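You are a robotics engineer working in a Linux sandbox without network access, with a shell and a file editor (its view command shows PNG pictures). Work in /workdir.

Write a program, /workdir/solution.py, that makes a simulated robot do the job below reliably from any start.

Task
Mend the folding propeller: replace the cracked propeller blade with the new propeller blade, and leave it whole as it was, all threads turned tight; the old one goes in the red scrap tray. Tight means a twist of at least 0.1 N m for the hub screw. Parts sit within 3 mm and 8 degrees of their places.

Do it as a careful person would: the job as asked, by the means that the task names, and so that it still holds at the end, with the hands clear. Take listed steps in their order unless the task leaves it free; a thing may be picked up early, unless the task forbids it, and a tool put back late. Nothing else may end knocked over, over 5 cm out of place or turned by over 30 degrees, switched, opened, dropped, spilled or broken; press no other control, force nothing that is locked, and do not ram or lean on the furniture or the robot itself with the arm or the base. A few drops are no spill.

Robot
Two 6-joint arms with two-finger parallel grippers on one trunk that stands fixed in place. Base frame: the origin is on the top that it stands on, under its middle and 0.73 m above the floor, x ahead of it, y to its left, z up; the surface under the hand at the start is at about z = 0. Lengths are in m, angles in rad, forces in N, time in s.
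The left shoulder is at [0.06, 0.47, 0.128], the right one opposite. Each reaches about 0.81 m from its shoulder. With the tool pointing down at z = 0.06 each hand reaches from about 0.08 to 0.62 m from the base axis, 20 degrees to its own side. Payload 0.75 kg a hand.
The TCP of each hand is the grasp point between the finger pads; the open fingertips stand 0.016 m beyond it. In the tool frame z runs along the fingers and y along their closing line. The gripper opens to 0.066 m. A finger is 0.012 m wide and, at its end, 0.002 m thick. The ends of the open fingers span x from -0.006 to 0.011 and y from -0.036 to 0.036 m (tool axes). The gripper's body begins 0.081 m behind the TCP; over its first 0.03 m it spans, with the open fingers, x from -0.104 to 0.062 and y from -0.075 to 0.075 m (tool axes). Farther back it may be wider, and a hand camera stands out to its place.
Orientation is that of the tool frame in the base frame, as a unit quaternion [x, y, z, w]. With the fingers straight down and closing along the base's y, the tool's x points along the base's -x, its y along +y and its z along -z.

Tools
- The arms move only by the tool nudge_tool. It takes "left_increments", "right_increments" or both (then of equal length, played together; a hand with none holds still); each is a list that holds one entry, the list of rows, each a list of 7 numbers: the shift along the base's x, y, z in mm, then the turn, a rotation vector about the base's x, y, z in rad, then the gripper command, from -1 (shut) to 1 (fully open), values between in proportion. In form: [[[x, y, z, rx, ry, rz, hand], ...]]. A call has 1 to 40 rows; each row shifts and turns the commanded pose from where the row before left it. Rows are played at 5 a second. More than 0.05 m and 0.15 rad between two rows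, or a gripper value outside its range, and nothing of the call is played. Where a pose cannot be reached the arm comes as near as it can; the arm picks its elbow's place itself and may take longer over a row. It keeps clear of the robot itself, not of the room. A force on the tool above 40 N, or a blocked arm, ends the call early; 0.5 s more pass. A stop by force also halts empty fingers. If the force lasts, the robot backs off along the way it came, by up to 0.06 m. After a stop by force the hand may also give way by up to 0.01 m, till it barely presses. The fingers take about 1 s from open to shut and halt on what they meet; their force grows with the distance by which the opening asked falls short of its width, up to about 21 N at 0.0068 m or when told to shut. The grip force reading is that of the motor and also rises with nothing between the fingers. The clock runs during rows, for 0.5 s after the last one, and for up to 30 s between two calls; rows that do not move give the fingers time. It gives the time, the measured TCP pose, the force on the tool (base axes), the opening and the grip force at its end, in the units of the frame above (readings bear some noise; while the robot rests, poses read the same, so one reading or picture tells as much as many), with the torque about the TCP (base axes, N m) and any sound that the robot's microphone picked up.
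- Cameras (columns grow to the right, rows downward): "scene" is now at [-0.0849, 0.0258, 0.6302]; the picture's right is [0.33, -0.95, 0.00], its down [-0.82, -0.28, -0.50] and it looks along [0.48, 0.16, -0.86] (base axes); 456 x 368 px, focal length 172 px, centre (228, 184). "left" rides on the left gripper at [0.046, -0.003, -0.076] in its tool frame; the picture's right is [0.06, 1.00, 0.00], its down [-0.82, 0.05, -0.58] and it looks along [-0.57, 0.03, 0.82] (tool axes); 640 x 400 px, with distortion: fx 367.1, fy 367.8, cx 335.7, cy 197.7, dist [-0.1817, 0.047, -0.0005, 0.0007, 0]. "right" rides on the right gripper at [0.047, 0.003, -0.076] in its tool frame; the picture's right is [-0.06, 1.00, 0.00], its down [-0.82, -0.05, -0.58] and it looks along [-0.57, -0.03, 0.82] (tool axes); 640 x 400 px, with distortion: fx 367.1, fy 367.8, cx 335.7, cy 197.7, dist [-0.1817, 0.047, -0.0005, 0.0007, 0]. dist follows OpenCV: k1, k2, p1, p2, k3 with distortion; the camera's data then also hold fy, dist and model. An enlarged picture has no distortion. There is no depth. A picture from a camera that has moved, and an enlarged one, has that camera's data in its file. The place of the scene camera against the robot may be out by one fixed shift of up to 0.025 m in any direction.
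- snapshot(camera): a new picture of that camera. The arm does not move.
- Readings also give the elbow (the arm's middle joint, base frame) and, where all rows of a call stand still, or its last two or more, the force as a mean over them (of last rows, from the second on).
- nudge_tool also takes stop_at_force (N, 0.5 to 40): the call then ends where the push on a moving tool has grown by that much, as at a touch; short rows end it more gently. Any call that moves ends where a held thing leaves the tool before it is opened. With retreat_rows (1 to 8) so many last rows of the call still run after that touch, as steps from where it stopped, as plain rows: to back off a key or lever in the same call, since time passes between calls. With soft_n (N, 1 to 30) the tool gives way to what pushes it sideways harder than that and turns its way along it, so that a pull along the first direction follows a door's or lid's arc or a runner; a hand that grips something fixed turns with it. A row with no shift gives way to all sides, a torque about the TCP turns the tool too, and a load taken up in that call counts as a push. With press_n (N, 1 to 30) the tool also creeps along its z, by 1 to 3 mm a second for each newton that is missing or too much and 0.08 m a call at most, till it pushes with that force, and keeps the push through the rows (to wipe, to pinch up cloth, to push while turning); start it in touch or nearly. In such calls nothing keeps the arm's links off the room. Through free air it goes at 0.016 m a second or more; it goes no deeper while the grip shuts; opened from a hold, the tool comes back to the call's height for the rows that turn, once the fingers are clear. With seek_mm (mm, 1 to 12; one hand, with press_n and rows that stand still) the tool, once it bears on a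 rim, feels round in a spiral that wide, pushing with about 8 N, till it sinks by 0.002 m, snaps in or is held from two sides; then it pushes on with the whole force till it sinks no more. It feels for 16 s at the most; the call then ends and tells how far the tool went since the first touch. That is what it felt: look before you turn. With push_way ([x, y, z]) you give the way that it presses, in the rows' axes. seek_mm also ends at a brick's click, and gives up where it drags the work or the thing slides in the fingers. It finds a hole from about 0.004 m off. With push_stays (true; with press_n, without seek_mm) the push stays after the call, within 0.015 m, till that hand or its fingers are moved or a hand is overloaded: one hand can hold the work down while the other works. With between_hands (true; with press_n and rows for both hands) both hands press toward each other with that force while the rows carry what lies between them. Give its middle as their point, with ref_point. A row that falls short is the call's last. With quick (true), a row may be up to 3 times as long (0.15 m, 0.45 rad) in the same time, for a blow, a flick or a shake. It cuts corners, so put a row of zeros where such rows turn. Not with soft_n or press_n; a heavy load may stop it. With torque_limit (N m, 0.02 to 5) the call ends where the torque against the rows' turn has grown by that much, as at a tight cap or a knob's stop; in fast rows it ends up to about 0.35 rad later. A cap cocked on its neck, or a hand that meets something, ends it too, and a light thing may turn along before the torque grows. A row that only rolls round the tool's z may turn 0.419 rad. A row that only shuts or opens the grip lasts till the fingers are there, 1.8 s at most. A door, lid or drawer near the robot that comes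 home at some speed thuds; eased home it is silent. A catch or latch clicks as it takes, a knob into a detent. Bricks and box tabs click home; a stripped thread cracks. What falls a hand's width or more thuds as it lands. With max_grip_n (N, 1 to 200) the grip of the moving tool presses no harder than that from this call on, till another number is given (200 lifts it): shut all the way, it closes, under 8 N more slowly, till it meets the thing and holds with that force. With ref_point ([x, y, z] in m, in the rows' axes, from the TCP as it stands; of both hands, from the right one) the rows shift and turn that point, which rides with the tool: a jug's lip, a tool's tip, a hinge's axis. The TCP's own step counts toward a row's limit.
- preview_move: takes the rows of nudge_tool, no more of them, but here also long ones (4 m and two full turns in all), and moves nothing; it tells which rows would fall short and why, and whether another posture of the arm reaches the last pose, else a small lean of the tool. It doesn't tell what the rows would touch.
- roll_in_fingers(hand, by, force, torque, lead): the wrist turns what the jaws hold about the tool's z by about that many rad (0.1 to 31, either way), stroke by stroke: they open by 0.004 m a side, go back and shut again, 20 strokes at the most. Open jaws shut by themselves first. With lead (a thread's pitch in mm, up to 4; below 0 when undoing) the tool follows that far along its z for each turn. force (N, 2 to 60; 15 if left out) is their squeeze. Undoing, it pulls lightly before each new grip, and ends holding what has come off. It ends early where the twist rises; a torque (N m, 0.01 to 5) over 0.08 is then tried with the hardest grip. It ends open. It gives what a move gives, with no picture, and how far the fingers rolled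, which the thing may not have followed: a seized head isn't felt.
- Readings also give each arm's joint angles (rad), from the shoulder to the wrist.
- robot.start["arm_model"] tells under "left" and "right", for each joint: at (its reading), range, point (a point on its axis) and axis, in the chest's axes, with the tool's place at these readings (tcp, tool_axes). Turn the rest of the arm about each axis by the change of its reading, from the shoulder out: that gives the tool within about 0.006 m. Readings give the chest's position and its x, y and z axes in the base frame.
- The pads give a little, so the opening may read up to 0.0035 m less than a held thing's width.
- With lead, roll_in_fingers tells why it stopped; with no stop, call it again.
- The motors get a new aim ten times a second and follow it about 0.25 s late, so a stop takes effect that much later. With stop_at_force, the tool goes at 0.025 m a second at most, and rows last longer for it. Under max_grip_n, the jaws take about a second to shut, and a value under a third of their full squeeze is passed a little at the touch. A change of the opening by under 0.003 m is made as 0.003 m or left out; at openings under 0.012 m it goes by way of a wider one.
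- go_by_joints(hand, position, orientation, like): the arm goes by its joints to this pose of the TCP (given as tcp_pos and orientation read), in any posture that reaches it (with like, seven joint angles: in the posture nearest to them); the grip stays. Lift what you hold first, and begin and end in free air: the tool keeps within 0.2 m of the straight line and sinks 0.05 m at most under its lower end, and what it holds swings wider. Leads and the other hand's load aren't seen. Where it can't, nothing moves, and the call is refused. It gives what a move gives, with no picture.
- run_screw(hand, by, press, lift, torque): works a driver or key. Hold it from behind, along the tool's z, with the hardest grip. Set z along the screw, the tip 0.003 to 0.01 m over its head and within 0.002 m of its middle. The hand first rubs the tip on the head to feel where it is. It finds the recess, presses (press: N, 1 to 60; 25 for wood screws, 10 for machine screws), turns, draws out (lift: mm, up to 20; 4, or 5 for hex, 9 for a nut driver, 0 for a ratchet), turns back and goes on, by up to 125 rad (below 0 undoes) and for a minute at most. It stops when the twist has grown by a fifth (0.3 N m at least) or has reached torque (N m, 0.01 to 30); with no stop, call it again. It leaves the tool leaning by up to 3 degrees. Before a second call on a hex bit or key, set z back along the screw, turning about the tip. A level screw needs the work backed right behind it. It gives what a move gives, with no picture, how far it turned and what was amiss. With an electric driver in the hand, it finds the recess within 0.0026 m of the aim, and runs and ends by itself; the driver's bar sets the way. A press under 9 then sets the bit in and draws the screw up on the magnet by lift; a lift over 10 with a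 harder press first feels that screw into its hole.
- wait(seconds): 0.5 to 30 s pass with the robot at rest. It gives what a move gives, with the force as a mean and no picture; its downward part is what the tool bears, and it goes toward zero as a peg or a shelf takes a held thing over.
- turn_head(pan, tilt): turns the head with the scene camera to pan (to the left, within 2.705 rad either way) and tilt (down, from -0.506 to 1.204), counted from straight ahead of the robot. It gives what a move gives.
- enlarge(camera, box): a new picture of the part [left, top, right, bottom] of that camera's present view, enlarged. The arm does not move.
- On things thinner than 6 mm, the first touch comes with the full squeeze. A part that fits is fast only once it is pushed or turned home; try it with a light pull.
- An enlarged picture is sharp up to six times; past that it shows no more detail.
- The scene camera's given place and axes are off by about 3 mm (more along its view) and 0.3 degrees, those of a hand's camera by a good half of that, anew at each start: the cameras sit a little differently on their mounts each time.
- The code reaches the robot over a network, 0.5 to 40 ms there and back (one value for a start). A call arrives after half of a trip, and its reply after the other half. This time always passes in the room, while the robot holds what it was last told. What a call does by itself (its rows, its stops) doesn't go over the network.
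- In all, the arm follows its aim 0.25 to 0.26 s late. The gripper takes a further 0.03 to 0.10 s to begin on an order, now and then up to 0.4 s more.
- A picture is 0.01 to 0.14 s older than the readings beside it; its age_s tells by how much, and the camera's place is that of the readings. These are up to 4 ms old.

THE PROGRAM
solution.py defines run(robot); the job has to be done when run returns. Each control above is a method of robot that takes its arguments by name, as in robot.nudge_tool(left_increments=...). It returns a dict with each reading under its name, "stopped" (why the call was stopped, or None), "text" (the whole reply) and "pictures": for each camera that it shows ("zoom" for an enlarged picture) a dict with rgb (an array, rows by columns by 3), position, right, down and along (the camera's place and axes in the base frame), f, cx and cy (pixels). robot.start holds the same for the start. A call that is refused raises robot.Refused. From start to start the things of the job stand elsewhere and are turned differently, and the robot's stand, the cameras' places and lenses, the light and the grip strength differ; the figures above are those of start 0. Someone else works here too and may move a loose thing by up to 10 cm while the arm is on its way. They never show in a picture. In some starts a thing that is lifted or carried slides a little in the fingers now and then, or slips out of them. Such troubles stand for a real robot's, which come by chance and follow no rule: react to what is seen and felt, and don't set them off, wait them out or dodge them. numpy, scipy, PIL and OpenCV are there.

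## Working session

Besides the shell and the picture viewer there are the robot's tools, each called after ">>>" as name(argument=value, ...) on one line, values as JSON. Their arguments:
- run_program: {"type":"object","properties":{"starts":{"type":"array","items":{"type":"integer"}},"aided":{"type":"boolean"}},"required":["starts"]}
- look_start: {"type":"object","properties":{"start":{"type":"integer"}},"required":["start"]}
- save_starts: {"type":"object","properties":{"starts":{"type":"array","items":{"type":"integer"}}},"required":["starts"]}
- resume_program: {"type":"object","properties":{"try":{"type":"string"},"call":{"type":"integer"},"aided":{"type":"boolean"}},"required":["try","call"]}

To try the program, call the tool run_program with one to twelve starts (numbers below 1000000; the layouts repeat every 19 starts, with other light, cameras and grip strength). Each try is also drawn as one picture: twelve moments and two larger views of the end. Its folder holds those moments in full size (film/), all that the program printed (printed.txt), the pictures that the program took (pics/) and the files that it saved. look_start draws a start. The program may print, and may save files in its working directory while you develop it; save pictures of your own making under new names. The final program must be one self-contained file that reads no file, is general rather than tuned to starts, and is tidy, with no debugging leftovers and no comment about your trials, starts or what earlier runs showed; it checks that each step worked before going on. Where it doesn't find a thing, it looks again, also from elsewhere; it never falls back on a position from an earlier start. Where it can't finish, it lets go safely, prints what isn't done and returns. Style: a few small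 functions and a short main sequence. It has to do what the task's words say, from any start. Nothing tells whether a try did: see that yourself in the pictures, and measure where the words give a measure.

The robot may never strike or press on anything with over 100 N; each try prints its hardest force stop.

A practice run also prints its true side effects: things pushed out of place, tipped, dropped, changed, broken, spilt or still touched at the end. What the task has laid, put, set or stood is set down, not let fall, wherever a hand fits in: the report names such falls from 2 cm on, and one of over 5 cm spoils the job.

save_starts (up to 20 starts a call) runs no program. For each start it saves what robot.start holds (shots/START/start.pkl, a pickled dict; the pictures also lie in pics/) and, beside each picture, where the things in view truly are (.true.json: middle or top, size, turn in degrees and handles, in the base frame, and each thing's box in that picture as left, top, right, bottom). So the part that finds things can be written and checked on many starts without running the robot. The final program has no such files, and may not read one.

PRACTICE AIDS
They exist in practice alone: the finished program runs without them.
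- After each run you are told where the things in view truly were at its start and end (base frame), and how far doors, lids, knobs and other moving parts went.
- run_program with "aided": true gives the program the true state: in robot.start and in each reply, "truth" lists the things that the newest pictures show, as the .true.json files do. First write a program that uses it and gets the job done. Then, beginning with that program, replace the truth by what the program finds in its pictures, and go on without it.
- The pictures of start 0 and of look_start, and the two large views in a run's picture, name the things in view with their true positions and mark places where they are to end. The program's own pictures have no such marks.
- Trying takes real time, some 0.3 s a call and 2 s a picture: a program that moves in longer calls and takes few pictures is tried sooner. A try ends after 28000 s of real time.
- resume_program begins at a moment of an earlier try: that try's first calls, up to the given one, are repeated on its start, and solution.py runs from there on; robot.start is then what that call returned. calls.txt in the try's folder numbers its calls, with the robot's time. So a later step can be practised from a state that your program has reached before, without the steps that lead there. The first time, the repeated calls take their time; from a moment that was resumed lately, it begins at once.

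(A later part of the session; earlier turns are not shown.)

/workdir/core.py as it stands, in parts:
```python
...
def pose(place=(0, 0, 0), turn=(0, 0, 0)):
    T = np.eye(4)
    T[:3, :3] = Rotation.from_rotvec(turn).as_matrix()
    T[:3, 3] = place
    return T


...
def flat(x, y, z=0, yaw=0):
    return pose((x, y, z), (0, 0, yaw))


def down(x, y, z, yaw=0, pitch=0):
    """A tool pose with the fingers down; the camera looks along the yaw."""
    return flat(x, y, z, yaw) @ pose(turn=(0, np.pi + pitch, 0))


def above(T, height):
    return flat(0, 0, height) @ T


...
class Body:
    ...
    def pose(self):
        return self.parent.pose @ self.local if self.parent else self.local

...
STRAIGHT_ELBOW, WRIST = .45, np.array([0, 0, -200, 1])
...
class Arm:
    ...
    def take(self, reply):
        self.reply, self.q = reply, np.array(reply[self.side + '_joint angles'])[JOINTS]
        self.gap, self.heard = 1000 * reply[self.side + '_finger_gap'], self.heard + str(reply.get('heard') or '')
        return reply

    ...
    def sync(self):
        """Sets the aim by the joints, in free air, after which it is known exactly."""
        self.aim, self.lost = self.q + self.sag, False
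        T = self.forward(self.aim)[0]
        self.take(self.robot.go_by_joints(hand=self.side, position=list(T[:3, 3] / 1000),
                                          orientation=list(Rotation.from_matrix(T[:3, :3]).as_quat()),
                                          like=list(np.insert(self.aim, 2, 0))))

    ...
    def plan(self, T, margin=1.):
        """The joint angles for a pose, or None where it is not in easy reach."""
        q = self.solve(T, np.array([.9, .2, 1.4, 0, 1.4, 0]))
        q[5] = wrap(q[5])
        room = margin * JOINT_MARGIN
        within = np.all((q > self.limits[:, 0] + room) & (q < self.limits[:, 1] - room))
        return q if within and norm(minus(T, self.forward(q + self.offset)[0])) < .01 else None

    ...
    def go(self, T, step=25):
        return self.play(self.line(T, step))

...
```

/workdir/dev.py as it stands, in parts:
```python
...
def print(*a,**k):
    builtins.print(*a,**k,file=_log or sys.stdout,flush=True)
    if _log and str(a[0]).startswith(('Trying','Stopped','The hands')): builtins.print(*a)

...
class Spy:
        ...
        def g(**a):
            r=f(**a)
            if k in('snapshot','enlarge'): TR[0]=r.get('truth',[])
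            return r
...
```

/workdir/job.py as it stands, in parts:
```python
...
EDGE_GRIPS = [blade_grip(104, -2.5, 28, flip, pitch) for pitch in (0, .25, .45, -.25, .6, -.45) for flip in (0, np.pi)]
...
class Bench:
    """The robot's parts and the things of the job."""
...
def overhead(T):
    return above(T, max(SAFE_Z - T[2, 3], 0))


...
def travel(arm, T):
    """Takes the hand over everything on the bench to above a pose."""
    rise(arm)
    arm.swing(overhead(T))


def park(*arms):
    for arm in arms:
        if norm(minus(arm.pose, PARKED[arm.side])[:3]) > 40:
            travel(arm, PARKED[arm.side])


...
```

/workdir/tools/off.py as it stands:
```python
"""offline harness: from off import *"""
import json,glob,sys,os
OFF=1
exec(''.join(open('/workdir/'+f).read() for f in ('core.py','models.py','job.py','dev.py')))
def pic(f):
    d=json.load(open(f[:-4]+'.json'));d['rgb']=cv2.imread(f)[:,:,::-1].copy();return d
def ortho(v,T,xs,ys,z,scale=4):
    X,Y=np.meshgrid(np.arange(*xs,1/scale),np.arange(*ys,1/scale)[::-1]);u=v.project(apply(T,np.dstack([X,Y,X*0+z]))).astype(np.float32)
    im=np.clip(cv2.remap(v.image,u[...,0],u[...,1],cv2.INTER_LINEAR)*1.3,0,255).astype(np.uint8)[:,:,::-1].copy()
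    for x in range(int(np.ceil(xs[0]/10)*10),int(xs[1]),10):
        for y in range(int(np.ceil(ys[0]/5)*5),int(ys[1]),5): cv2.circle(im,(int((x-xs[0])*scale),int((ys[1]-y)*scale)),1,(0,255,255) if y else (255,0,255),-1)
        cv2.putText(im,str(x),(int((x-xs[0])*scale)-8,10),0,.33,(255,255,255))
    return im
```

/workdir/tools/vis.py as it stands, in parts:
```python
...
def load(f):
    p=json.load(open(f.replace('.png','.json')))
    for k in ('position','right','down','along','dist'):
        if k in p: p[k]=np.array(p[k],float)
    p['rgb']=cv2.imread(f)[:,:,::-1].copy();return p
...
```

```bash
cd /workdir && sed -n 380,727p job.py
```

```text
        place = check_tray(bench, thing) @ place
    arm.go(hand(30))
    examine(bench, thing)
    arm.go(hand(12), 8)
    arm.trim(hand(9), 2.5, tries=2)
    arm.press(hand(-1.5), 3)
    show(arm, 'set', hand(0))  #D
    check_hold(bench, thing)
    if thing.pose[2, 3] > place[2, 3] + 8:
        raise Mishap(f'the place for the {thing.name} is not free')
    arm.jaws(thing.grip.width + 9)
    thing.put(flat(*thing.pose[:2, 3], place[2, 3], yaw_of(thing.pose)), lying(3, .04))
    arm.go(above(arm.pose, 25), 6)
    rise(arm)


def carry(bench, thing, places, lift=25):
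    """Takes a thing to the first of these places that an arm can; tells whether there is one."""
    for margin in (2, 1):
        for arm, grip in ways_to_take(bench, thing, margin):
            for place in workable(bench, arm, places, grip, margin):
                print('carry', thing.name, arm.side, pr(minus(grip.pose, down(0, 0, 0))), 'to', pr(minus(place, np.eye(4))))  #D
                take(bench, arm, thing, grip, lift)
                set_down(bench, thing, place)
                return True
    return False


def hand_over(bench, blade, takers):
    """Lays a blade where one of these arms can have it with its grip; tells whether there is such a place."""
    spots = relay_spots(bench)
    for margin in (2, 1):
        for (taker, next_grip), (arm, grip) in product(takers, ways_to_take(bench, blade, margin)):
            for spot in workable(bench, arm, spots[taker.may_reach(spots @ next_grip.pose)], grip, margin):
                if can_take(bench, taker, spot[None], next_grip, margin):
                    print('hand over', blade.name, arm.side, BLADE_GRIPS.index(grip), 'to', pr(minus(spot, np.eye(4))), taker.side, BLADE_GRIPS.index(next_grip))  #D
                    take(bench, arm, blade, grip)
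                    set_down(bench, blade, spot)
                    return True
    return False


def shift_on_edge(bench, blade, side=1):
    """Moves a blade by its aerofoil, which stands up on its edge in the squeeze; tells whether an arm can.

    Tipped toward its y side the blade lies as before, tipped the other way it is turned over.
    """
    spots = relay_spots(bench) @ pose(turn=(-.35 * side, 0, 0))
    for grip, arm in product(EDGE_GRIPS, bench.arms):
        if can_take(bench, arm, blade.pose[None], grip) and can_take(bench, arm, spots, grip, 2):
            spot = next(workable(bench, arm, spots, grip, 2))
            print('on edge', blade.name, arm.side, EDGE_GRIPS.index(grip), 'to', pr(minus(spot, np.eye(4))), side)  #D
            approach(bench, arm, blade, grip)
            arm.jaws(0)
            arm.press(above(blade.pose @ grip.pose, 12))
            arm.jaws(0)
            show(arm, 'edge', blade.pose @ grip.pose); print(st('blade', True, arm.side))  #D
            arm.go(above(arm.pose, 20), 4)
            travel(arm, spot @ grip.pose)
            arm.go(above(spot @ grip.pose, 30))
            arm.press(above(spot @ grip.pose, 13), 4)
            show(arm, 'edge down', spot @ grip.pose); print(st('blade', True, arm.side))  #D
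            arm.jaws(arm.gap + 13)
            for sweep in (7, 40):
                arm.go(above(pose(side * sweep * spot[:3, 1] * [1, 1, 0]) @ spot @ grip.pose, 23), 3)
            search(bench, blade)
            return True
    return False


def bring_to(bench, blade, takers):
    """Passes a blade over the table until one of these arms can have it with its grip."""
    any_grip = [(arm, grip) for grip in BLADE_GRIPS for arm in dict(takers)]
    for _ in range(7):
        if any(way in takers for way in ways_to_take(bench, blade, 1)):
            return
        if not (hand_over(bench, blade, takers) or hand_over(bench, blade, any_grip) or shift_on_edge(bench, blade)):
            break
    raise Failure(f'the {blade.name} cannot be brought into reach')


def watch_hub(bench, part):
    """Measures a held part and the hub under it in one picture, and a blade's tip against its fork."""
    arm, jig = bench.right, bench.jig
    if part is bench.new:
        tip = arm.look(apply(part.pose, (135, 0, 0)), 110)
        fit(tip, part, BLADE[2:], .2)
        fit(tip.without([apply(part.pose, BLADE[2][0])]), jig, FORK, .2)
    view = arm.look(apply(jig.pose, (0, 0, 70)), 95)
    fit(view, part, BLADE[:2] if part is bench.new else outlines_of(bench, part), .2)
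    fit(view.without(hull for hull, _ in placed(part, part.outlines)), jig, BARE_HUB, .2)


def mount(bench, part, entry, push):
    """Lowers a held part over its peg, which it meets so many mm above its seat, and pushes it home.

    The cap slides in the fingers under the push, so its snap tells that it is home.
    """
    arm, seat = bench.right, lambda: bench.jig.pose @ part.seat
    hand, height = lambda up: above(seat(), up) @ inv(part.local), lambda: (part.pose - seat())[2, 3]
    tell = lambda tag: print(tag, pr(minus(part.pose, seat())), arm.reply['right_wrist_force'], st(part.name[-5:], True)[-2:])  #D
    travel(arm, hand(entry + 20))
    arm.go(hand(entry + 20))
    arm.heard = ''
    for attempt in range(12):
        if attempt % 3 == 0 or part is bench.cap:
            examine(bench, part)
            watch_hub(bench, part)
        arm.go(hand(entry + 5), 5)
        check_hold(bench, part)
        part.put(part.local, (.3, .1, .3, .003, .015, .005), arm)
        watch_hub(bench, part)
        aside = .35 * np.sqrt(attempt) * np.array([-np.sin(2.4 * attempt - 2.4), -np.cos(2.4 * attempt - 2.4)])
        arm.trim(flat(*aside) @ hand(entry + 3), .9, part.local[:3, 3])
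        arm.press(above(arm.pose, entry - 7 - height()))
        arm.wiggle()
        tell('in')  #D
        if height() < entry - 4.5:
            arm.press(above(arm.pose, -push - height()), 3)
            tell('seated')  #D
            if 'snap' in arm.heard if part is bench.cap else height() < 3:
                break
        arm.go(above(arm.pose, entry + 5 - height()), 5)
    else:
        raise Mishap(f'the {part.name} does not go onto the hub')
    arm.press(arm.pose)
    arm.jaws(part.grip.width + 10)
    part.put(part.seat, (.4, .4, .3, .003, .003, .03), bench.jig)
    arm.go(above(arm.pose, 30), 5)
    if not sight(bench, arm, part, apply(part.pose, (0, 0, 8)), 100):
        raise Mishap(f'the {part.name} does not sit on the hub')
    tell('left')  #D


# ---------------------------------------------------------------- the screws

SWEEP, SCREW_GAP = .55, 18
THREAD, PAST_SEAT = 6., .06  # in turns, of 1 mm each


def screw_grip(bench, screw, height, roll=0):
    """The tool's pose round a screw's head, with the fingertips so high above the plate."""
    return bench.plate.pose @ down(screw.x, 0, 19.2 + height, np.pi * (screw.x > 0)) @ pose((1.5, 0, 0), (0, 0, roll))


def stroke_ends(bench, screw, way):
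    """The tool's roll at the start and the end of a stroke: the boss and the wrist's range limit it."""
    arm = bench.right
    room = arm.limits[5] + [.06, -.06] - arm.plan(screw_grip(bench, screw, 0), -1)[5]
    return np.clip([-SWEEP, SWEEP], *room)[::way]


def watch_screw(bench, screw):
    """Measures the angle of a screw's cross; gives roughly how far its head stands above the plate."""
    plate = bench.plate
    view = bench.right.look(apply(plate.pose, (.7 * screw.x, 0, 8)), 60)
    LOUD[0] = 0  #D
    fit(view, plate, least=.2)
    LOUD[0] = 1  #D
    centres = grid([screw.x], np.arange(-1.5, 1.6, .1), np.arange(6, 16.5, .15))
    likeness = head_likeness(view, apply(plate.pose, centres))
    best = centres[likeness.argmax()]
    notches, face = view.circles(apply(plate.pose, best), (3.1, 3.7), 120)[0]
    wave = np.tanh(np.abs(notches - face) / .25) @ np.exp(4j * np.arange(120) * np.pi / 60)
    screw.angle = np.angle(wave) / 4
    dump(bench, view, screw.x, best, wave); TRUE[0] += ' L%.2f' % likeness.max()  #D
    return best[2] - 8


def reach_screw(bench, screw, way):
    """Brings the open fingers down round a screw's head."""
    arm = bench.right
    hand = lambda extra, roll=0: screw_grip(bench, screw, max(screw.out - 2, .5) + extra, roll)
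    arm.jaws(SCREW_GAP)
    travel(arm, hand(0))
    fit(arm.look(), bench.jig, BASE + moved(PLATE_SEAT, PLATE), .25)
    for extra in (24, 11):
        arm.go(hand(extra))
        sight(bench, arm, bench.plate, apply(bench.plate.pose, (0, 0, 10)), 75)
    arm.go(hand(1), 4)
    arm.trim(hand(1))
    arm.go(hand(1, stroke_ends(bench, screw, way)[0]))
    watch_screw(bench, screw)


def stroke(bench, screw, way, press=0):
    """Rolls a screw's head once between the fingers, clockwise if the way is 1; tells whether it followed.

    With a press, in mm, the fingertips bear on the plate, which takes the load off the head while it turns.
    """
    arm, before, (first, last) = bench.right, screw.angle, stroke_ends(bench, screw, way)
    start = screw_grip(bench, screw, -press or max(screw.out - 2, .7), first)
    if norm(minus(start, arm.pose) * [1, 1, .7, 20, 20, 20]) > 1:
        arm.play(arm.line(start, 25), free=not press)
    was = minus(arm.pose, start)  #D
    sweep = last - first
    if arm.roll((0, 0), (sweep, 0), (0, 0), (0, SCREW_GAP), (-sweep, SCREW_GAP), (0, SCREW_GAP), rate=.4):
        reach_screw(bench, screw, way)
    height, likely = watch_screw(bench, screw), .55 * abs(sweep)
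    turned = likely + wrap(4 * (way * (before - screw.angle) - likely)) / 4
    screw.out -= way * turned / (2 * np.pi)
    screw.out += np.clip(np.clip(screw.out, height - 2.2, height + 2.2) - screw.out, -.2, .2)
    print('  s', screw.x, way, 'out %.2f h %.1f sh %.2f' % (screw.out, height, turned / abs(sweep)), 'P%g' % press, was[:3].round(1), minus(arm.pose, start)[:3].round(1), TRUE[0], 'F%.0f' % arm.reply['right_wrist_force'][2])  #D
    return turned > .3 * abs(sweep)


def undo(bench, screw):
    """Runs a screw out of its thread; it stays standing in the plate."""
    screw.out, stalls = min(screw.out, THREAD - .7), 0
    reach_screw(bench, screw, -1)
    for _ in range(100):
        stiff = screw.out < .15 or stalls > 0 and screw.out < 2
        stalls = 0 if stroke(bench, screw, -1, stiff * min(2 + 3 * stalls, 11)) else stalls + 1
        if screw.out > THREAD + .35:
            return
    raise Failure('a hub screw does not come out')


def tighten(bench, screw):
    """Runs a screw down and on past its seat, until the fingers slip round it however hard they bear on the plate."""
    stalls = 0
    reach_screw(bench, screw, 1)
    for _ in range(100):
        followed = stroke(bench, screw, 1, (screw.out < .45 or stalls > 0) * min(2 + 3 * stalls, 8))
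        stalls = 0 if followed or screw.out > 2.5 else stalls + 1
        if stalls >= (3 if screw.out < -PAST_SEAT else 7):
            return
    raise Failure('a hub screw does not go in')


# ---------------------------------------------------------------- the steps

def put_aside(bench, part, lift=45):
    places = relay_spots(bench) if part.outlines is BLADE else parking_spots(bench, part)
    if not carry(bench, part, places, lift):
        raise Failure(f'there is no room in reach for the {part.name}')


def remove_cap(bench, cap):
    if cap.parent:
        put_aside(bench, cap)


def remove_plate(bench, plate):
    if plate.parent is bench.jig:
        for screw in bench.screws:
            undo(bench, screw)
    if plate.parent:
        put_aside(bench, plate, 40)


def in_tray(bench):
    place, score = find(bench.head.look(bench.tray.pose[:3, 3], 320), SCRAP_MARKS, bench.tray.pose[:3, 3], 110)
    print('in tray %.2f' % score, pr(minus(place, np.eye(4))))  #D
    return score > .64 and norm(apply(inv(bench.tray.pose) @ place, (78, 0, 0))) < 35


def scrap(bench, blade):
    search(bench, bench.tray)
    if not in_tray(bench):
        bring_to(bench, blade, [(arm, grip) for grip, arm in product(BLADE_GRIPS, bench.arms)
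                                if can_take(bench, arm, tray_spots(bench), grip)])
        carry(bench, blade, tray_spots(bench))
    park(*bench.arms)
    if not in_tray(bench):
        raise Mishap(f'the {blade.name} is not in the tray')


def fit_blade(bench, blade):
    bring_to(bench, blade, [(bench.right, RING_GRIP)])
    take(bench, bench.right, blade, RING_GRIP)
    mount(bench, blade, 9.7, 2)


def fit_plate(bench, plate):
    take(bench, bench.right, plate, PLATE_GRIP, 40)
    for screw in bench.screws:
        screw.out = THREAD
    mount(bench, plate, 27, 2)


def tighten_screws(bench, _):
    for screw in bench.screws:
        tighten(bench, screw)


def fit_cap(bench, cap):
    take(bench, bench.right, cap, CAP_GRIP, 45)
    mount(bench, cap, 10, 14)


def recover(bench, thing):
    """Takes the hands out of the way and finds the thing again, unless it is still held."""
    if thing.parent in bench.arms and not bench.holder(thing):
        thing.put(inv(bench.jig.pose) @ thing.pose, np.zeros(6), bench.jig)
    park(*bench.arms)
    if not bench.holder(thing) and not (thing is bench.old and in_tray(bench)):
        search(bench, thing)
        if thing is bench.plate and all(screw.out > THREAD - .1 for screw in bench.screws):
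            orient_plate(bench)


def persist(bench, step, thing, tries=6):
    for attempt in range(tries):
        try:
            if attempt:
                recover(bench, thing)
            return step(bench, thing)
        except Mishap as mishap:
            print(f'Trying again: {mishap}')
            report(bench)  #D
    raise Failure('it went wrong too often')


def let_go(bench):
    """Puts down whatever is still held and takes the hands clear."""
    try:
        for thing in bench.parts:
            if bench.holder(thing):
                put_aside(bench, thing)
        park(*bench.arms)
    except (Failure, bench.robot.Refused) as failure:
        print(f'The hands could not be cleared: {failure}')


STEPS = [('find the parts', survey, 'jig'),
         ('take the spinner cap off', remove_cap, 'cap'),
         ('undo the screws and take the hub plate off', remove_plate, 'plate'),
         ('put the cracked blade in the scrap tray', scrap, 'old'),
         ('set the new blade on its pin', fit_blade, 'new'),
         ('put the hub plate back', fit_plate, 'plate'),
         ('turn the screws tight', tighten_screws, 'plate'),
         ('push the spinner cap on', fit_cap, 'cap')]


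def run(robot):
    robot = Spy(robot)  #D
    bench, todo = Bench(robot), list(STEPS)
    try:
        while todo:
            _, step, part = todo[0]
            stage(bench, step.__name__)  #D
            persist(bench, step, getattr(bench, part))
            todo.pop(0)
    except (Failure, robot.Refused) as failure:
        print(f'Stopped, as {failure}. Not done: ' + '; '.join(name for name, _, _ in todo))
    let_go(bench)
    stage(bench, 'end')  #D
```

```bash
cd /workdir && cat dev.py e.py; cat mk fin lg
```

```text
import pickle, sys
np.set_printoptions(precision=3,suppress=True,linewidth=170)
NS=[0];LOUD=[1]
def pr(d): return str(np.round(np.r_[d[:3],np.degrees(d[3:])],1))
def save(v,outlines=(),name='o',pts=None):
    im=np.clip(v.image,0,255).astype(np.uint8).copy();im[v.clear==0]=im[v.clear==0]//2+np.uint8([60,0,60])
    for V,ch in outlines:
        for u in v.outline(V)[1]: cv2.circle(im,tuple(int(a*16) for a in u),8,(255,255,0),-1,cv2.LINE_AA,4)
    if pts is not None:
        for u in v.project(np.atleast_2d(pts)): cv2.circle(im,tuple(int(a*16) for a in u),24,(255,0,255),-1,cv2.LINE_AA,4)
    NS[0]+=1;cv2.imwrite('v%03d_%s.png'%(NS[0],name.replace(' ','_')),im[:,:,::-1])
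_fit=fit
def fit(view,body,outlines=None,least=.4):
    A=inv(view.eye.pose)@body.pose;B=body.pose;ok=_fit(view,body,outlines,least);ol=placed(body,outlines or body.outlines);n=m=0;px=max(.6,.25*view.focal[0]/norm(ol[0][0].mean(0)-view.eye.pose[:3,3]))
    for h,c in ol:
        _,u,nn=view.outline(h);o,g=view.edges(c,u,nn,2+px);n+=len(u);m+=int((g&(abs(o)<.4+px)).sum())
    if LOUD[0]:
        save(view,ol,body.name);print('  fit%d'%NS[0],body.name,ok,m,n,'rel',pr(minus(inv(view.eye.pose)@body.pose,A)),'at',pr(minus(body.pose,np.eye(4))))
    return ok
def show(a,tag='',T=None):
    r=a.reply;print(tag,a.side[0],'t%.0f'%r['time_s'],pr(minus(a.pose,down(0,0,0) if T is None else T)),'F',np.array(r[a.side+'_wrist_force']),'gap %.1f'%a.gap,(r['stopped'] or '')[:90],r.get('heard') or '')
def truths(robot,cam='scene'): return robot.snapshot(camera=cam).get('truth',[])
def truth(robot,*names,cam='scene'):
    for t in truths(robot,cam):
        if any(n in t['name'] for n in names): print('   T',t['name'],t.get('centre'),'yaw',t['yaw'],'tilt',t.get('tilt'),t.get('foot_top_z'))
class _P(pickle.Pickler):
    def persistent_id(s,o):
        if hasattr(o,'Refused') and not isinstance(o,type): return 'robot'
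        if isinstance(o,type) and o.__name__ in globals() and globals()[o.__name__] is o and o.__module__ not in sys.modules: return o.__name__
        if isinstance(o,type) and o.__name__ in ('Belief','Body','View','Head','Arm','Bench','Grip','Screw'): return o.__name__
def keep(obj,name='state'): _P(open(name+'.pkl','wb')).dump(obj)
def restore(robot,f):
    u=pickle.Unpickler(open('/workdir/runs/'+f,'rb'))
    class U(pickle.Unpickler):
        def persistent_load(s,k): return robot if k=='robot' else globals()[k]
    return U(open('/workdir/runs/'+f,'rb')).load()
_take=Arm.take
def _t(s,r):
    if r.get('stopped') or r.get('heard'): print('  !!',s.side,'t%.1f'%r['time_s'],(r.get('stopped') or '')[:110],r.get('heard') or '')
    return _take(s,r)
Arm.take=_t

import builtins
_log=open('log.txt','w') if __name__!='solution' and 'OFF' not in globals() else None
def print(*a,**k):
    builtins.print(*a,**k,file=_log or sys.stdout,flush=True)
    if _log and str(a[0]).startswith(('Trying','Stopped','The hands')): builtins.print(*a)

TR=[[]];TRUE=[''];RB=[None];ND=[0]
class Spy:
    def __init__(s,r): s.r=r;s.Refused=r.Refused;s.start=r.start;RB[0]=s
    def __getattr__(s,k):
        f=getattr(s.r,k)
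        def g(**a):
            r=f(**a)
            if k in('snapshot','enlarge'): TR[0]=r.get('truth',[])
            return r
        return g
def st(name='hub screw',snap=False,cam='right'):
    if snap and 'truth' in RB[0].start: RB[0].snapshot(camera=cam)
    return [(*np.round(np.array(a['centre'])*1e3).astype(int).tolist(),int(a['yaw']),a['tilt']) for a in TR[0] if name in a['name'] and 'centre' in a and not any(w in a['name'] for w in('lens','gimbal','block','driver'))]
def report(b):
    if 'truth' in RB[0].start:
        st(snap=True,cam='scene');print('  TRUTH',*[(n,st(n)) for n in('cracked','blade','hub plate','hub screw','spinner','red scrap')])
def stage(b,name):
    print('=====',name,b.robot.wait(seconds=.5)['time_s']);keep(b,name);report(b)
def again(robot,f,side='right',opening=None):
    b=restore(robot,f)
    for a in b.arms:
        a.take(robot.start);a.lost=True;a.aim=a.q+a.sag
    if opening is not None: getattr(b,side).opening=opening
    return b
class Eye:
    def __init__(s,T): s.pose=T
def dump(b,view,x,best,wave):
    p=apply(b.plate.pose,(x,0,0));t=[a for a in st() if abs(a[1]-p[1])<15]
    TRUE[0]='T z%d %d e%.0f'%(t[0][2]-73,t[0][3],(np.degrees(np.angle(wave)/4)-t[0][3]+45)%90-45) if t else ''
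    TRUE[0]+=' y%.1f w%.2f'%(best[1],abs(wave)/120)
    ND[0]+=1
    if ND[0]%6==1:
        v=dict(view.__dict__);v['eye']=view.eye.pose;v.pop('channels',0);v.pop('colours',0);v['image']=np.clip(v['image'],0,255).astype(np.uint8)
        pickle.dump(dict(view=v,plate=b.plate.pose,x=x,truth=t,best=best),open('d%03d.pkl'%ND[0],'wb'))
def resume(robot,folder,name):
    robot=Spy(robot);b=restore(robot,folder+'/'+name+'.pkl');relink(b);todo=STEPS[[s[1].__name__ for s in STEPS].index(name):]
    for _,step,part in todo:
        stage(b,step.__name__);persist(b,step,getattr(b,part))
    let_go(b);stage(b,'end')
def relink(b):
    b.new.outlines=b.old.outlines=BLADE;b.cap.grip=CAP_GRIP;b.plate.grip=PLATE_GRIP
    for t in (b.new,b.old):
        if t.grip: t.grip=[g for g in BLADE_GRIPS if np.allclose(g.pose,t.grip.pose)][0]
import traceback
_run=run
def run(robot):
    try: (globals().get('main') or _run)(robot)
    except Exception as e:
        print(traceback.format_exc());builtins.print('CRASH',repr(e)[:150])
def bt(name='blade',cam='scene'):
    near=[q for q in st(name,True,cam) if not(q[2]==67 and q[4]==0) and not(q[2]==94 and q[4]==0)];return near[:1]
_sight=sight
def sight(b,arm,t,point=None,width=None,least=.25):
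    view=arm.look(point,width);before=t.pose;ok=fit(view,t,outlines_of(b,t),least) and (bool(t.parent) or agreement(view,t)>.5)
    if t is b.new and not t.parent and width:
        v=dict(view.__dict__);v['eye']=view.eye.pose;v.pop('channels',0);v.pop('colours',0);v['image']=np.clip(v['image'],0,255).astype(np.uint8);ND[0]+=1
        tr=[q for q in st('blade') if q[2]<55]
        pickle.dump(dict(view=v,pose=t.pose,truth=tr),open('f%03d.pkl'%ND[0],'wb'));print('CLOSE',ok,'est',apply(t.pose,(78,0,5)).round(),pr(minus(t.pose,flat(0,0,0,yaw_of(t.pose))))[-22:],tr)
    return ok
def drop(b,t,rng,name):
    arm=b.right
    if t is b.new: bring_to(b,t,[(arm,RING_GRIP)])
    take(b,arm,t,RING_GRIP if t is b.new else t.grip);rise(arm)
    T=overhead(b.jig.pose@t.seat@t.grip.pose);q=arm.plan(T,.3);share=rng.uniform(.1,.72)
    n=14;qs=[]
    for between in np.linspace(arm.q,q,n+1)[1:int(n*share)+3]:
        there=arm.forward(between+arm.offset)[0];qs.append(arm.solve(above(there,SAFE_Z-there[2,3]),between)+arm.sag)
    arm.send(qs,[0]*(len(qs)-2)+[t.grip.width+6]*2);arm.take(b.robot.wait(seconds=1.5))
    print('DROP',name,'%.2f'%share,t.pose[:3,3].round(),bt(name));arm.jaws(0)
def main(robot):
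    robot=Spy(robot);b=Bench(robot);survey(b,b.jig);t=b.new
    rng=np.random.default_rng(int(abs(robot.start['left_tcp_pos'][0])*1e4));now=lambda:robot.wait(seconds=.5)['time_s']
    persist(b,lambda b,t:bring_to(b,t,[(b.right,RING_GRIP)]),t);print('BROUGHT',bt(),now())
    for k in range(9):
        if now()>520: break
        try:
            if k%3==2:
                shift_on_edge(b,t,-1);print('TURNED',bt());continue
            persist(b,lambda b,t:drop(b,t,rng,'blade'),t)
            recover(b,t);print('FOUND',apply(t.pose,(78,0,5)).round(),np.degrees(yaw_of(t.pose)).round())
            if k%3==1 or norm(t.pose[:2,3]-b.jig.pose[:2,3])<90: persist(b,lambda b,t:put_aside(b,t,25),t);print('ASIDE',bt())
        except Failure as f: print('FAILED',f);break
    try:
        t=b.cap;persist(b,remove_cap,t)
        for k in range(3):
            persist(b,lambda b,t:drop(b,t,rng,'spinner'),t)
            recover(b,t);print('FOUND',t.pose[:3,3].round())
            persist(b,put_aside,t,3);print('ASIDE',bt('spinner'))
    except Failure as f: print('FAILED',f)
    arm=b.left;park(*b.arms);arm.go(down(200,250,200));r=robot.nudge_tool(left_increments=[[[-30,-20,0,0,0,0,1]]*6]);print({k:v for k,v in r.items() if 'right' not in k})
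#!/bin/bash
cd /workdir; touch job.py; cat core.py models.py job.py dev.py e.py > solution.py
#!/bin/bash
cd /workdir; cat core.py models.py job.py | grep -v '  #D$' > solution.py
#!/bin/bash
# lg RUN START [pattern]
grep -v '^  fit.*True' /workdir/runs/$1_start$2/log.txt | grep -E "${3:-.}" | tr -s ' ' | cut -c1-${W:-150}
```

```bash
cd /workdir && ls runs/092_start5 | head -20; tail -n 22 runs/092_start5/calls.txt | cut -c1-420; W=200 ./lg 092 5 | tail -n 30
```

```text
calls.txt
f001.pkl
film
film.png
log.txt
pics
printed.txt
solution.py
v001_fingers.png
v002_fingers.png
v003_locate.png
v004_propeller_jig.png
v005_locate.png
v006_scrap_tray.png
v007_locate.png
v008_new_blade.png
v009_propeller_jig.png
v010_propeller_jig.png
v011_propeller_jig.png
v012_propeller_jig.png
58 43.0 s nudge_tool
59 44.0 s wait
60 44.0 s snapshot
61 45.4 s nudge_tool
62 46.4 s wait
63 46.4 s enlarge
64 48.0 s nudge_tool
65 49.8 s nudge_tool
66 51.7 s nudge_tool
67 53.8 s nudge_tool
68 54.5 s nudge_tool
69 54.5 s snapshot
70 56.4 s nudge_tool
71 58.4 s nudge_tool
72 61.7 s nudge_tool
73 63.6 s nudge_tool
74 64.9 s nudge_tool
75 64.9 s snapshot
76 66.2 s nudge_tool
77 67.8 s nudge_tool
78 69.7 s nudge_tool
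79 71.6 s nudge_tool
 File "solution.py", line 839, in <genexpr>
 if not any(locate(bench, thing, view, radius) for view in views_round(bench, thing.pose[:3, 3])):
 ~~~~~~~~~~~^^^^^^^^^^^^^^^^^^^^^^^^^^
 File "solution.py", line 792, in views_round
 yield overview(bench)
 ~~~~~~~~^^^^^^^
 File "solution.py", line 786, in overview
 park(*bench.arms)
 ~~~~^^^^^^^^^^^^^
 File "solution.py", line 743, in park
 travel(arm, PARKED[arm.side])
 ~~~~~~^^^^^^^^^^^^^^^^^^^^^^^
 File "solution.py", line 737, in travel
 arm.swing(overhead(T))
 ~~~~~~~~~^^^^^^^^^^^^^
 File "solution.py", line 581, in swing
 stop = self.play(qs[1:])
 File "solution.py", line 540, in play
 stop = self.send(aims + aims[-1:] + [qs[-1] + self.sag])
 File "solution.py", line 502, in send
 stop = self.take(self.robot.nudge_tool(**{self.side + '_increments': [rows]}, **options))['stopped']
 ~~~~~~~~~~~~~~~~~~~~~^^^^^^^^^^^^^^^^^^^^^^^^^^^^^^^^^^^^^^^^^^^^^^^^^^
 File "solution.py", line 1445, in g
 r=f(**a)
 ~~~~~~~~~~~~^^
Refused: row 1 steps farther than a row can; nothing moved
```

```bash
cd /workdir && grep -rhi -o -E ".{0,120}(short|as near as).{0,200}" runs/*/calls.txt runs/*/printed.txt 2>/dev/null | sort | uniq -c | sort -rn | head -8 | cut -c1-420; cat tools/plan.py
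```

```text
      1 right hand would fall short: row 1 (row 1: joint 5 at its end (1 is at the shoulder); short by 0.814 m and 0.0 rad; no clear posture reaches the last pose from here)
      1 ['stopped', 'text', 'right hand would fall short', 'pictures'] right hand would fall short: row 2 (row 2: the arm would meet the robot's body; short by 0.035 m and 0.0 rad; no clear posture reaches the last pose from here; it does with the tool turned by [0.087, 0.419, 0.297] rad about the
      1 ['stopped', 'text', 'right hand would fall short', 'pictures'] right hand would fall short: row 1, 2 (row 1: the arm would meet the robot's body; short by 0.007 m and 0.035 rad; no clear posture reaches the last pose from here; it does with the tool turned by [-0.07, 0.244, 0.0] rad about 
      1 ['stopped', 'text', 'right hand would fall short', 'pictures'] right hand would fall short: row 1, 2 (row 1: joint 6 at its end (1 is at the shoulder); short by 0.042 m and 0.332 rad; no clear posture reaches the last pose from here; it does with the tool turned by [0.122, 0.227, 0.0] rad 
      1 ['stopped', 'text', 'right hand would fall short', 'pictures'] right hand would fall short: row 1, 2 (row 1: joint 6 at its end (1 is at the shoulder); short by 0.03 m and 0.297 rad; another posture of the arm reaches the last pose)
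from off import *
import time,off,multiprocessing as mp
L=pickle.load(open('/workdir/layouts.pkl','rb'));G=off.__dict__;P=builtins.print;out=[];G['print']=lambda *a:None
G['Grip']=type('Grip',(),{'__new__':lambda c,*a:object.__new__(c)}) ;b=restore(None,'084_start9/end.pkl')
b.new.grip=b.old.grip=None;relink(b);b.screws=[Screw(-18),Screw(18)]
def seg(p,c,yaw,l,w):
    d=p[...,:2]-np.array(c);c_,s_=np.cos(yaw),np.sin(yaw);u=d[...,0]*c_+d[...,1]*s_;v=-d[...,0]*s_+d[...,1]*c_
    return np.hypot(np.maximum(abs(u)-l/2,0),np.maximum(abs(v)-w/2,0))
def tk(b,arm,t,g,lift=0): out.append('%s%s'%(arm.side[0],BLADE_GRIPS.index(g) if g in BLADE_GRIPS else ''))
def sd(b,t,p): t.parent,t.local=None,p;out.append('(%d %d %d)'%(*p[:2,3],np.degrees(yaw_of(p))))
G.update(take=tk,set_down=sd,search=lambda *a:0,park=lambda *a:0,mount=lambda *a:0,in_tray=lambda b:b.old.pose[2,3]==4)
def one(k):
    s=k%19;l=L[s];rng=np.random.default_rng(k)
    for a in (b.left,b.right): a.error[:]=0;a.error[:6]=rng.normal(size=6)*[.02,.012,.012,.03,.04,.03]
    t0=time.time();hub=np.array(l.get('hub',(.255,-.05)))*1e3;f=lambda n:(np.array(l[n][:2])*1e3,np.radians(l[n][2]))
    b.jig.local=flat(*hub);b.tray.parent=None;b.tray.local=flat(*f('tray')[0],0,f('tray')[1]);out.clear()
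    b.new.parent=None;b.new.local=flat(*f('new')[0],0,f('new')[1])@pose((-78,0,0))
    for t in (b.old,b.cap,b.plate): t.parent,t.local=b.jig,t.seat
    far=(hub[0]+102)*630/558-85;lx=f('tray')[0][0]+55
    def clr(b):
        o=[((( hub[0]-31+far)/2,hub[1]),0,far-hub[0]+31,400),(*f('drv'),208,40),(*f('tray'),240,90),((0,0),0,110,110),(*f('blk'),76,36),((lx+100,60),0,200,420)]
        o+=[(apply(t.pose,(78,0,0))[:2],yaw_of(t.pose),184,37) for t in (b.new,b.old) if not t.parent]+[(t.pose[:2,3],0,58,58) for t in (b.cap,b.plate) if not t.parent]
        return lambda p:np.min([seg(p,*a) for a in o],0)
    G['clearance']=clr
    try: put_aside(b,b.cap);put_aside(b,b.plate);scrap(b,b.old);out.append('|');fit_blade(b,b.new)
    except Failure as e: out.append('FAIL '+str(e))
    return '%d/%d %s %.0fs'%(s,k,' '.join(out),time.time()-t0)
if __name__=='__main__':
  with mp.Pool(int(os.cpu_count())) as p:
    for r in p.imap(one,range(int(sys.argv[1]),int(sys.argv[2]))): P(r,flush=True)
```

```bash
cd /workdir && W=220 ./lg 092 5 | grep -v "^ \(File\|~\|\^\|if not\|yield\|park\|travel\|arm\|stop\|r=f\|return\|raise\)" | tail -n 22; echo; W=220 ./lg 092 24 | grep -E "edge|!!|blade" | tail -n 12; python3 - <<'E'
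import pickle
s=pickle.load(open('/workdir/shots/0/start.pkl','rb'))
print(s.keys());print(s['arm_model']['left']);print(s['text'][:1500])
E
```

```text
locate propeller jig 0.96 [298. -40. 0. 0. 0. 0.5]
locate scrap tray 1.00 [414. 180. 0. 0. 0. 94.7]
locate new blade 1.00 [-12. 112. 0. 0. 0. 34.6]
cracks [0.91 0.01]
on edge new blade left 4 to [228. 0. 0. -15.7 -15.7 89. ] 1
 agree new blade [1. 1. 1. 1.]
 agree new blade [1. 1. 1. 1.]
 agree new blade [1. 1. 1. 1.]
CLOSE True est [ 58. 147. 5.] 0.1 0. -0. 0. ] [(61, 144, 5, 33, 0)]
edge l t54 [ 0.6 -0.3 13.3 -0.4 -0.1 -0.2] F [-1.5 2. -3.4] gap 1.6 
[(305, 46, 67, 90, 0), (62, 144, 18, 30, 77), (305, -146, 67, -90, 0)]
edge down l t65 [-2. 1.4 19.1 1.2 0.2 -2.5] F [-0.5 -1.1 4.5] gap 1.6 
[(305, 46, 67, 90, 0), (227, 79, 24, 84, 58), (305, -146, 67, -90, 0)]
Traceback (most recent call last):
Refused: row 1 steps farther than a row can; nothing moved

locate new blade 1.00 [-24. 110. 0. 0. 0. 34.6]
on edge new blade left 4 to [220. 0. 0. -15.7 -15.7 89. ] 1
 agree new blade [1. 1. 1. 1.]
 agree new blade [1. 1. 1. 1.]
 agree new blade [1. 1. 1. 1.]
edge l t54 [ 0.8 -0.6 13.5 -0.4 -0.1 0.2] F [-1.3 0.6 -0.8] gap 1.5 
edge down l t66 [-1.4 6.1 14.7 2.1 1. -2.4] F [-0.7 2. 1.6] gap 1.5 
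 if not (hand_over(bench, blade, takers) or hand_over(bench, blade, any_grip) or shift_on_edge(bench, blade)):
 File "solution.py", line 1107, in shift_on_edge
 search(bench, blade)
dict_keys(['stopped', 'text', 'time_s', 'left_tcp_pos', 'left_orientation', 'left_wrist_force', 'left_moment', 'left_finger_gap', 'left_gripper_force', 'left_joint angles', 'left_elbow', 'right_tcp_pos', 'right_orientation', 'right_wrist_force', 'right_moment', 'right_finger_gap', 'right_gripper_force', 'right_joint angles', 'right_elbow', 'chest position', 'chest axes', 'head pan, tilt', 'pictures', 'arm_model'])
{'at': [0.89605, 0.23894, 0.0, 1.17618, 0.00017, 1.74306, 0.89099], 'range': [[-3.05433, 3.05433], [-1.81514, 1.22173], [0.0, 0.0], [0.03491, 3.10669], [-3.05433, 3.05433], [-1.8326, 2.19911], [-3.05433, 3.05433]], 'point': [[0.06, 0.47, -0.048], [0.06, 0.47, 0.0], [0.06, 0.47, 0.0], [0.1405, 0.3694, 0.2774], [0.2639, 0.2151, 0.3085], [0.3256, 0.138, 0.324], [0.3246, 0.1393, 0.2192]], 'axis': [[0.0, 0.0, -1.0], [0.7808, 0.6247, 0.0], [0.0, 0.0, 0.0], [0.7808, 0.6247, 0.0], [-0.6172, 0.7714, -0.1552], [0.7809, 0.6247, -0.0001], [0.0104, -0.0128, 0.9999]], 'slides': [False, False, False, False, False, False, False], 'tcp': [0.3236, 0.1405, 0.1243], 'tool_axes': [[-0.9999, 0.0042, 0.0096], [0.0043, 0.9999, 0.0127], [-0.0096, 0.0128, -0.9999]]}
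time_s: 0.0
left_tcp_pos: [0.3235, 0.1409, 0.2522]
left_orientation: [0.002, 1.0, 0.006, -0.005]
left_wrist_force: [-0.1, -0.6, -0.6]
left_moment: [-0.04, -0.03, -0.03]
left_finger_gap: 0.066
left_gripper_force: 0.0
left_joint angles: [0.895, 0.239, 0.0, 1.176, 0.0, 1.744, 0.892]
left_elbow: [0.14, 0.3689, 0.405]
right_tcp_pos: [0.3351, -0.1112, 0.2523]
right_orientation: [-0.004, 1.0, -0.005, -0.004]
right_wrist_force: [-0.8, 0.4, 1.6]
right_moment: [-0.03, 0.05, -0.03]
right_finger_gap: 0.066
right_gripper_force: 0.1
right_joint angles: [0.916, 0.361, 0.0, 0.993, 0.0, 1.801, 0.909]
right_elbow: [0.1589, -0.3421, 0.388]
chest position: [-0.0001, 0.0001, 0.1281]
chest axes: [[1.0, 0.0004, 0.0], [-0.0004, 1.0, 0.0], [0.0, 0.0, 1.0]]
head pan, tilt: [0.332, 1.044]
```

```bash
cd /workdir && cp e.py e_drop.py && cat > e.py <<'E'
def main(robot):
    robot=Spy(robot);b=Bench(robot);arm=b.left;park(*b.arms);arm.go(down(200,250,200))
    P=builtins.print
    r=robot.nudge_tool(left_increments=[[[-30,-20,0,0,0,0,1]]*6]);P({k:v for k,v in r.items() if 'right' not in k and k not in('pictures','text')});P(r['text'][:300])
    r=robot.nudge_tool(left_increments=[[[0,0,0,0,0,0,1]]*2]);P(r['left_tcp_pos'],r['text'][:200])
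    r=robot.nudge_tool(left_increments=[[[20,0,0,0,0,0,1]]*2]);P(r['left_tcp_pos'],r['text'][:200])
    arm.take(r);arm.lost=True;arm.sync();park(arm)
    spot=flat(228,0,0,np.radians(89))@pose(turn=(-.35,0,0));g=EDGE_GRIPS[4]
    for T in (overhead(spot@g.pose),above(spot@g.pose,30),above(pose(40*spot[:3,1]*[1,1,0])@spot@g.pose,23)):
        P('plan',arm.plan(T,-5),arm.limits[0],(T@WRIST).round())
    travel(arm,spot@g.pose);P(arm.q,arm.reply['text'][:150])
    for T in (above(spot@g.pose,60),above(pose(40*spot[:3,1]*[1,1,0])@spot@g.pose,60)):
        arm.go(T);P(arm.q,arm.aim,[ (k,v) for k,v in arm.reply.items() if k not in robot.start])
E
./mk
```

```text
(no output)
```

>>> run_program(starts=[5], aided=true)

```text
start 5: the program ran to its end; ended at 23 s after 31 calls; force stops 0; side effects: none; picture: runs/093_start5/film.png
truly, at the start (base frame, m): propeller blade middle [0.305, 0.046, 0.067], turned 90.0 degrees; propeller blade middle [0.061, 0.144, 0.005], turned 33.0 degrees; hub plate middle [0.305, -0.05, 0.08], turned -90.0 degrees; spinner cap middle [0.305, -0.05, 0.094], turned -90.0 degrees; cracked propeller blade middle [0.305, -0.146, 0.067], turned -90.0 degrees; scrap top [0.42, 0.17, 0.004], turned -90.0 degrees; screw block middle [0.402, -0.201, 0.004], turned -113.0 degrees; red scrap tray middle [0.42, 0.17, 0.011], turned -90.0 degrees; cross screwdriver middle [0.134, -0.133, 0.015], turned 118.0 degrees; propeller leaflet middle [0.594, -0.029, 0.133], turned -90.0 degrees; camera lens middle [0.41, 0.405, 0.015], turned -90.0 degrees; lens cap middle [0.225, 0.405, 0.006], turned -90.0 degrees; gimbal yoke middle [0.57, -0.38, 0.033], turned -92.0 degrees; large silver thumb nut middle [0.225, 0.48, 0.007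], turned -90.0 degrees
truly, at the end (base frame, m): propeller blade middle [0.305, 0.046, 0.067], turned 90.0 degrees; propeller blade middle [0.061, 0.144, 0.005], turned 33.0 degrees; hub plate middle [0.305, -0.05, 0.08], turned -90.0 degrees; spinner cap middle [0.305, -0.05, 0.094], turned -90.0 degrees; cracked propeller blade middle [0.305, -0.146, 0.067], turned -90.0 degrees; scrap top [0.42, 0.17, 0.004], turned -90.0 degrees; red scrap tray middle [0.42, 0.17, 0.011], turned -90.0 degrees; cross screwdriver middle [0.134, -0.133, 0.015], turned 118.0 degrees; screw block middle [0.402, -0.201, 0.004], turned -113.0 degrees; gimbal yoke middle [0.57, -0.38, 0.033], turned -92.0 degrees; camera lens middle [0.41, 0.405, 0.015], turned -90.0 degrees; propeller leaflet middle [0.594, -0.029, 0.133], turned -90.0 degrees; pan motor middle [0.225, 0.555, 0.01], turned -90.0 degrees
: [0.57, -0.38, 0.033], 'size': [0.096, 0.028, 0.066], 'yaw': -92.0, 'tilt': 0, 'foot_top_z': [0.0, 0.066]}, {'name': 'large silver thumb nut', 'centre': [0.225, 0.48, 0.007], 'size': [0.026, 0.026, 0.013], 'yaw': -90.0, 'tilt': 0, 'foot_top_z': [0.0, 0.013]}, {'name': 'red scrap tray', 'centre': [0.42, 0.17, 0.011], 'size': [0.23, 0.075, 0.022], 'yaw': -90.0, 'tilt': 0, 'foot_top_z': [0.0, 0.022]}, {'name': 'camera lens', 'centre': [0.41, 0.405, 0.015], 'size': [0.038, 0.038, 0.03], 'yaw': -90.0, 'tilt': 0, 'foot_top_z': [0.0, 0.03]}, {'name': 'pan motor', 'centre': [0.225, 0.555, 0.01], 'size': [0.042, 0.041, 0.02], 'yaw': -90.0, 'tilt': 0, 'foot_top_z': [0.0, 0.02]}, {'name': 'propeller leaflet', 'centre': [0.594, -0.029, 0.133], 'size': [0.42, 0.193, 0.265], 'yaw': -90.0, 'tilt': 0, 'foot_top_z': [0.0, 0.265]}]}
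time_s: 10.9
left_tcp_pos: [0.1234, 0.2035, 0.1985]
left_orientation: [-0.001, 1.0, 0.005, 0.0]
left_wrist_force: [-1.0, 8.6, -3.8]
left_moment: [0.27, 0.14, 0.0]
left_finger_gap: 0.0659
left_gripper_force: 0.0
left_joint angles: [1.339, -0.269, 0.0, 1.957, -0.002, 1.463, 1.34]
left_elbow: [0.0551, 
[0.1235, 0.2033, 0.1987] time_s: 11.8
left_tcp_pos: [0.1235, 0.2033, 0.1987]
left_orientation: [-0.001, 1.0, 0.004, 0.001]
left_wrist_force: [-2.0, 7.7, -3.6]
left_mean force: [-1.55, 8.21, -3.79]
left_moment: [0.26, 0.16, 0.
[0.1624, 0.2035, 0.198] time_s: 12.7
left_tcp_pos: [0.1624, 0.2035, 0.198]
left_orientation: [-0.003, 1.0, 0.004, 0.0]
left_wrist_force: [-3.1, 8.2, -3.4]
left_moment: [0.24, 0.15, 0.0]
left_finger_gap: 0.0659
left_gripper_f
plan [ 1.202 -0.159  2.104 -0.201  0.655  2.799] [-3.054  1.346] [165. 199. 324.   1.]
plan [ 1.202  0.061  2.292 -0.479  0.267  3.103] [-3.054  1.346] [165. 199. 213.   1.]
plan [ 1.327  0.048  2.342 -0.721  0.285 -2.835] [-3.054  1.346] [127. 200. 206.   1.]
[ 1.208 -0.15   2.103 -0.206  0.665  2.808] time_s: 20.7
left_tcp_pos: [0.2233, 0.1113, 0.1512]
left_orientation: [-0.647, 0.714, -0.268, -0.033]
left_wrist_force: [0.3, -3.8, -1.0]
left_moment:
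[ 1.203 -0.016  2.258 -0.333  0.37   2.95 ] [ 1.2   -0.025  2.247 -0.342  0.367  2.957] [("left joints allow a turn about the tool's z of", [5.934, 0.0])]
[ 1.264 -0.038  2.274 -0.393  0.393  3.044] [ 1.325 -0.058  2.287 -0.495  0.4    3.207] [('left hand out of reach, approached as far as the arm can', 'row 2 (row 2: joint 6 at its end (1 is at the shoulder); short by 0.017 m and 0.017 rad)'), ("left joints allow a turn about the tool's z of", [6.109, 0.0])]
```

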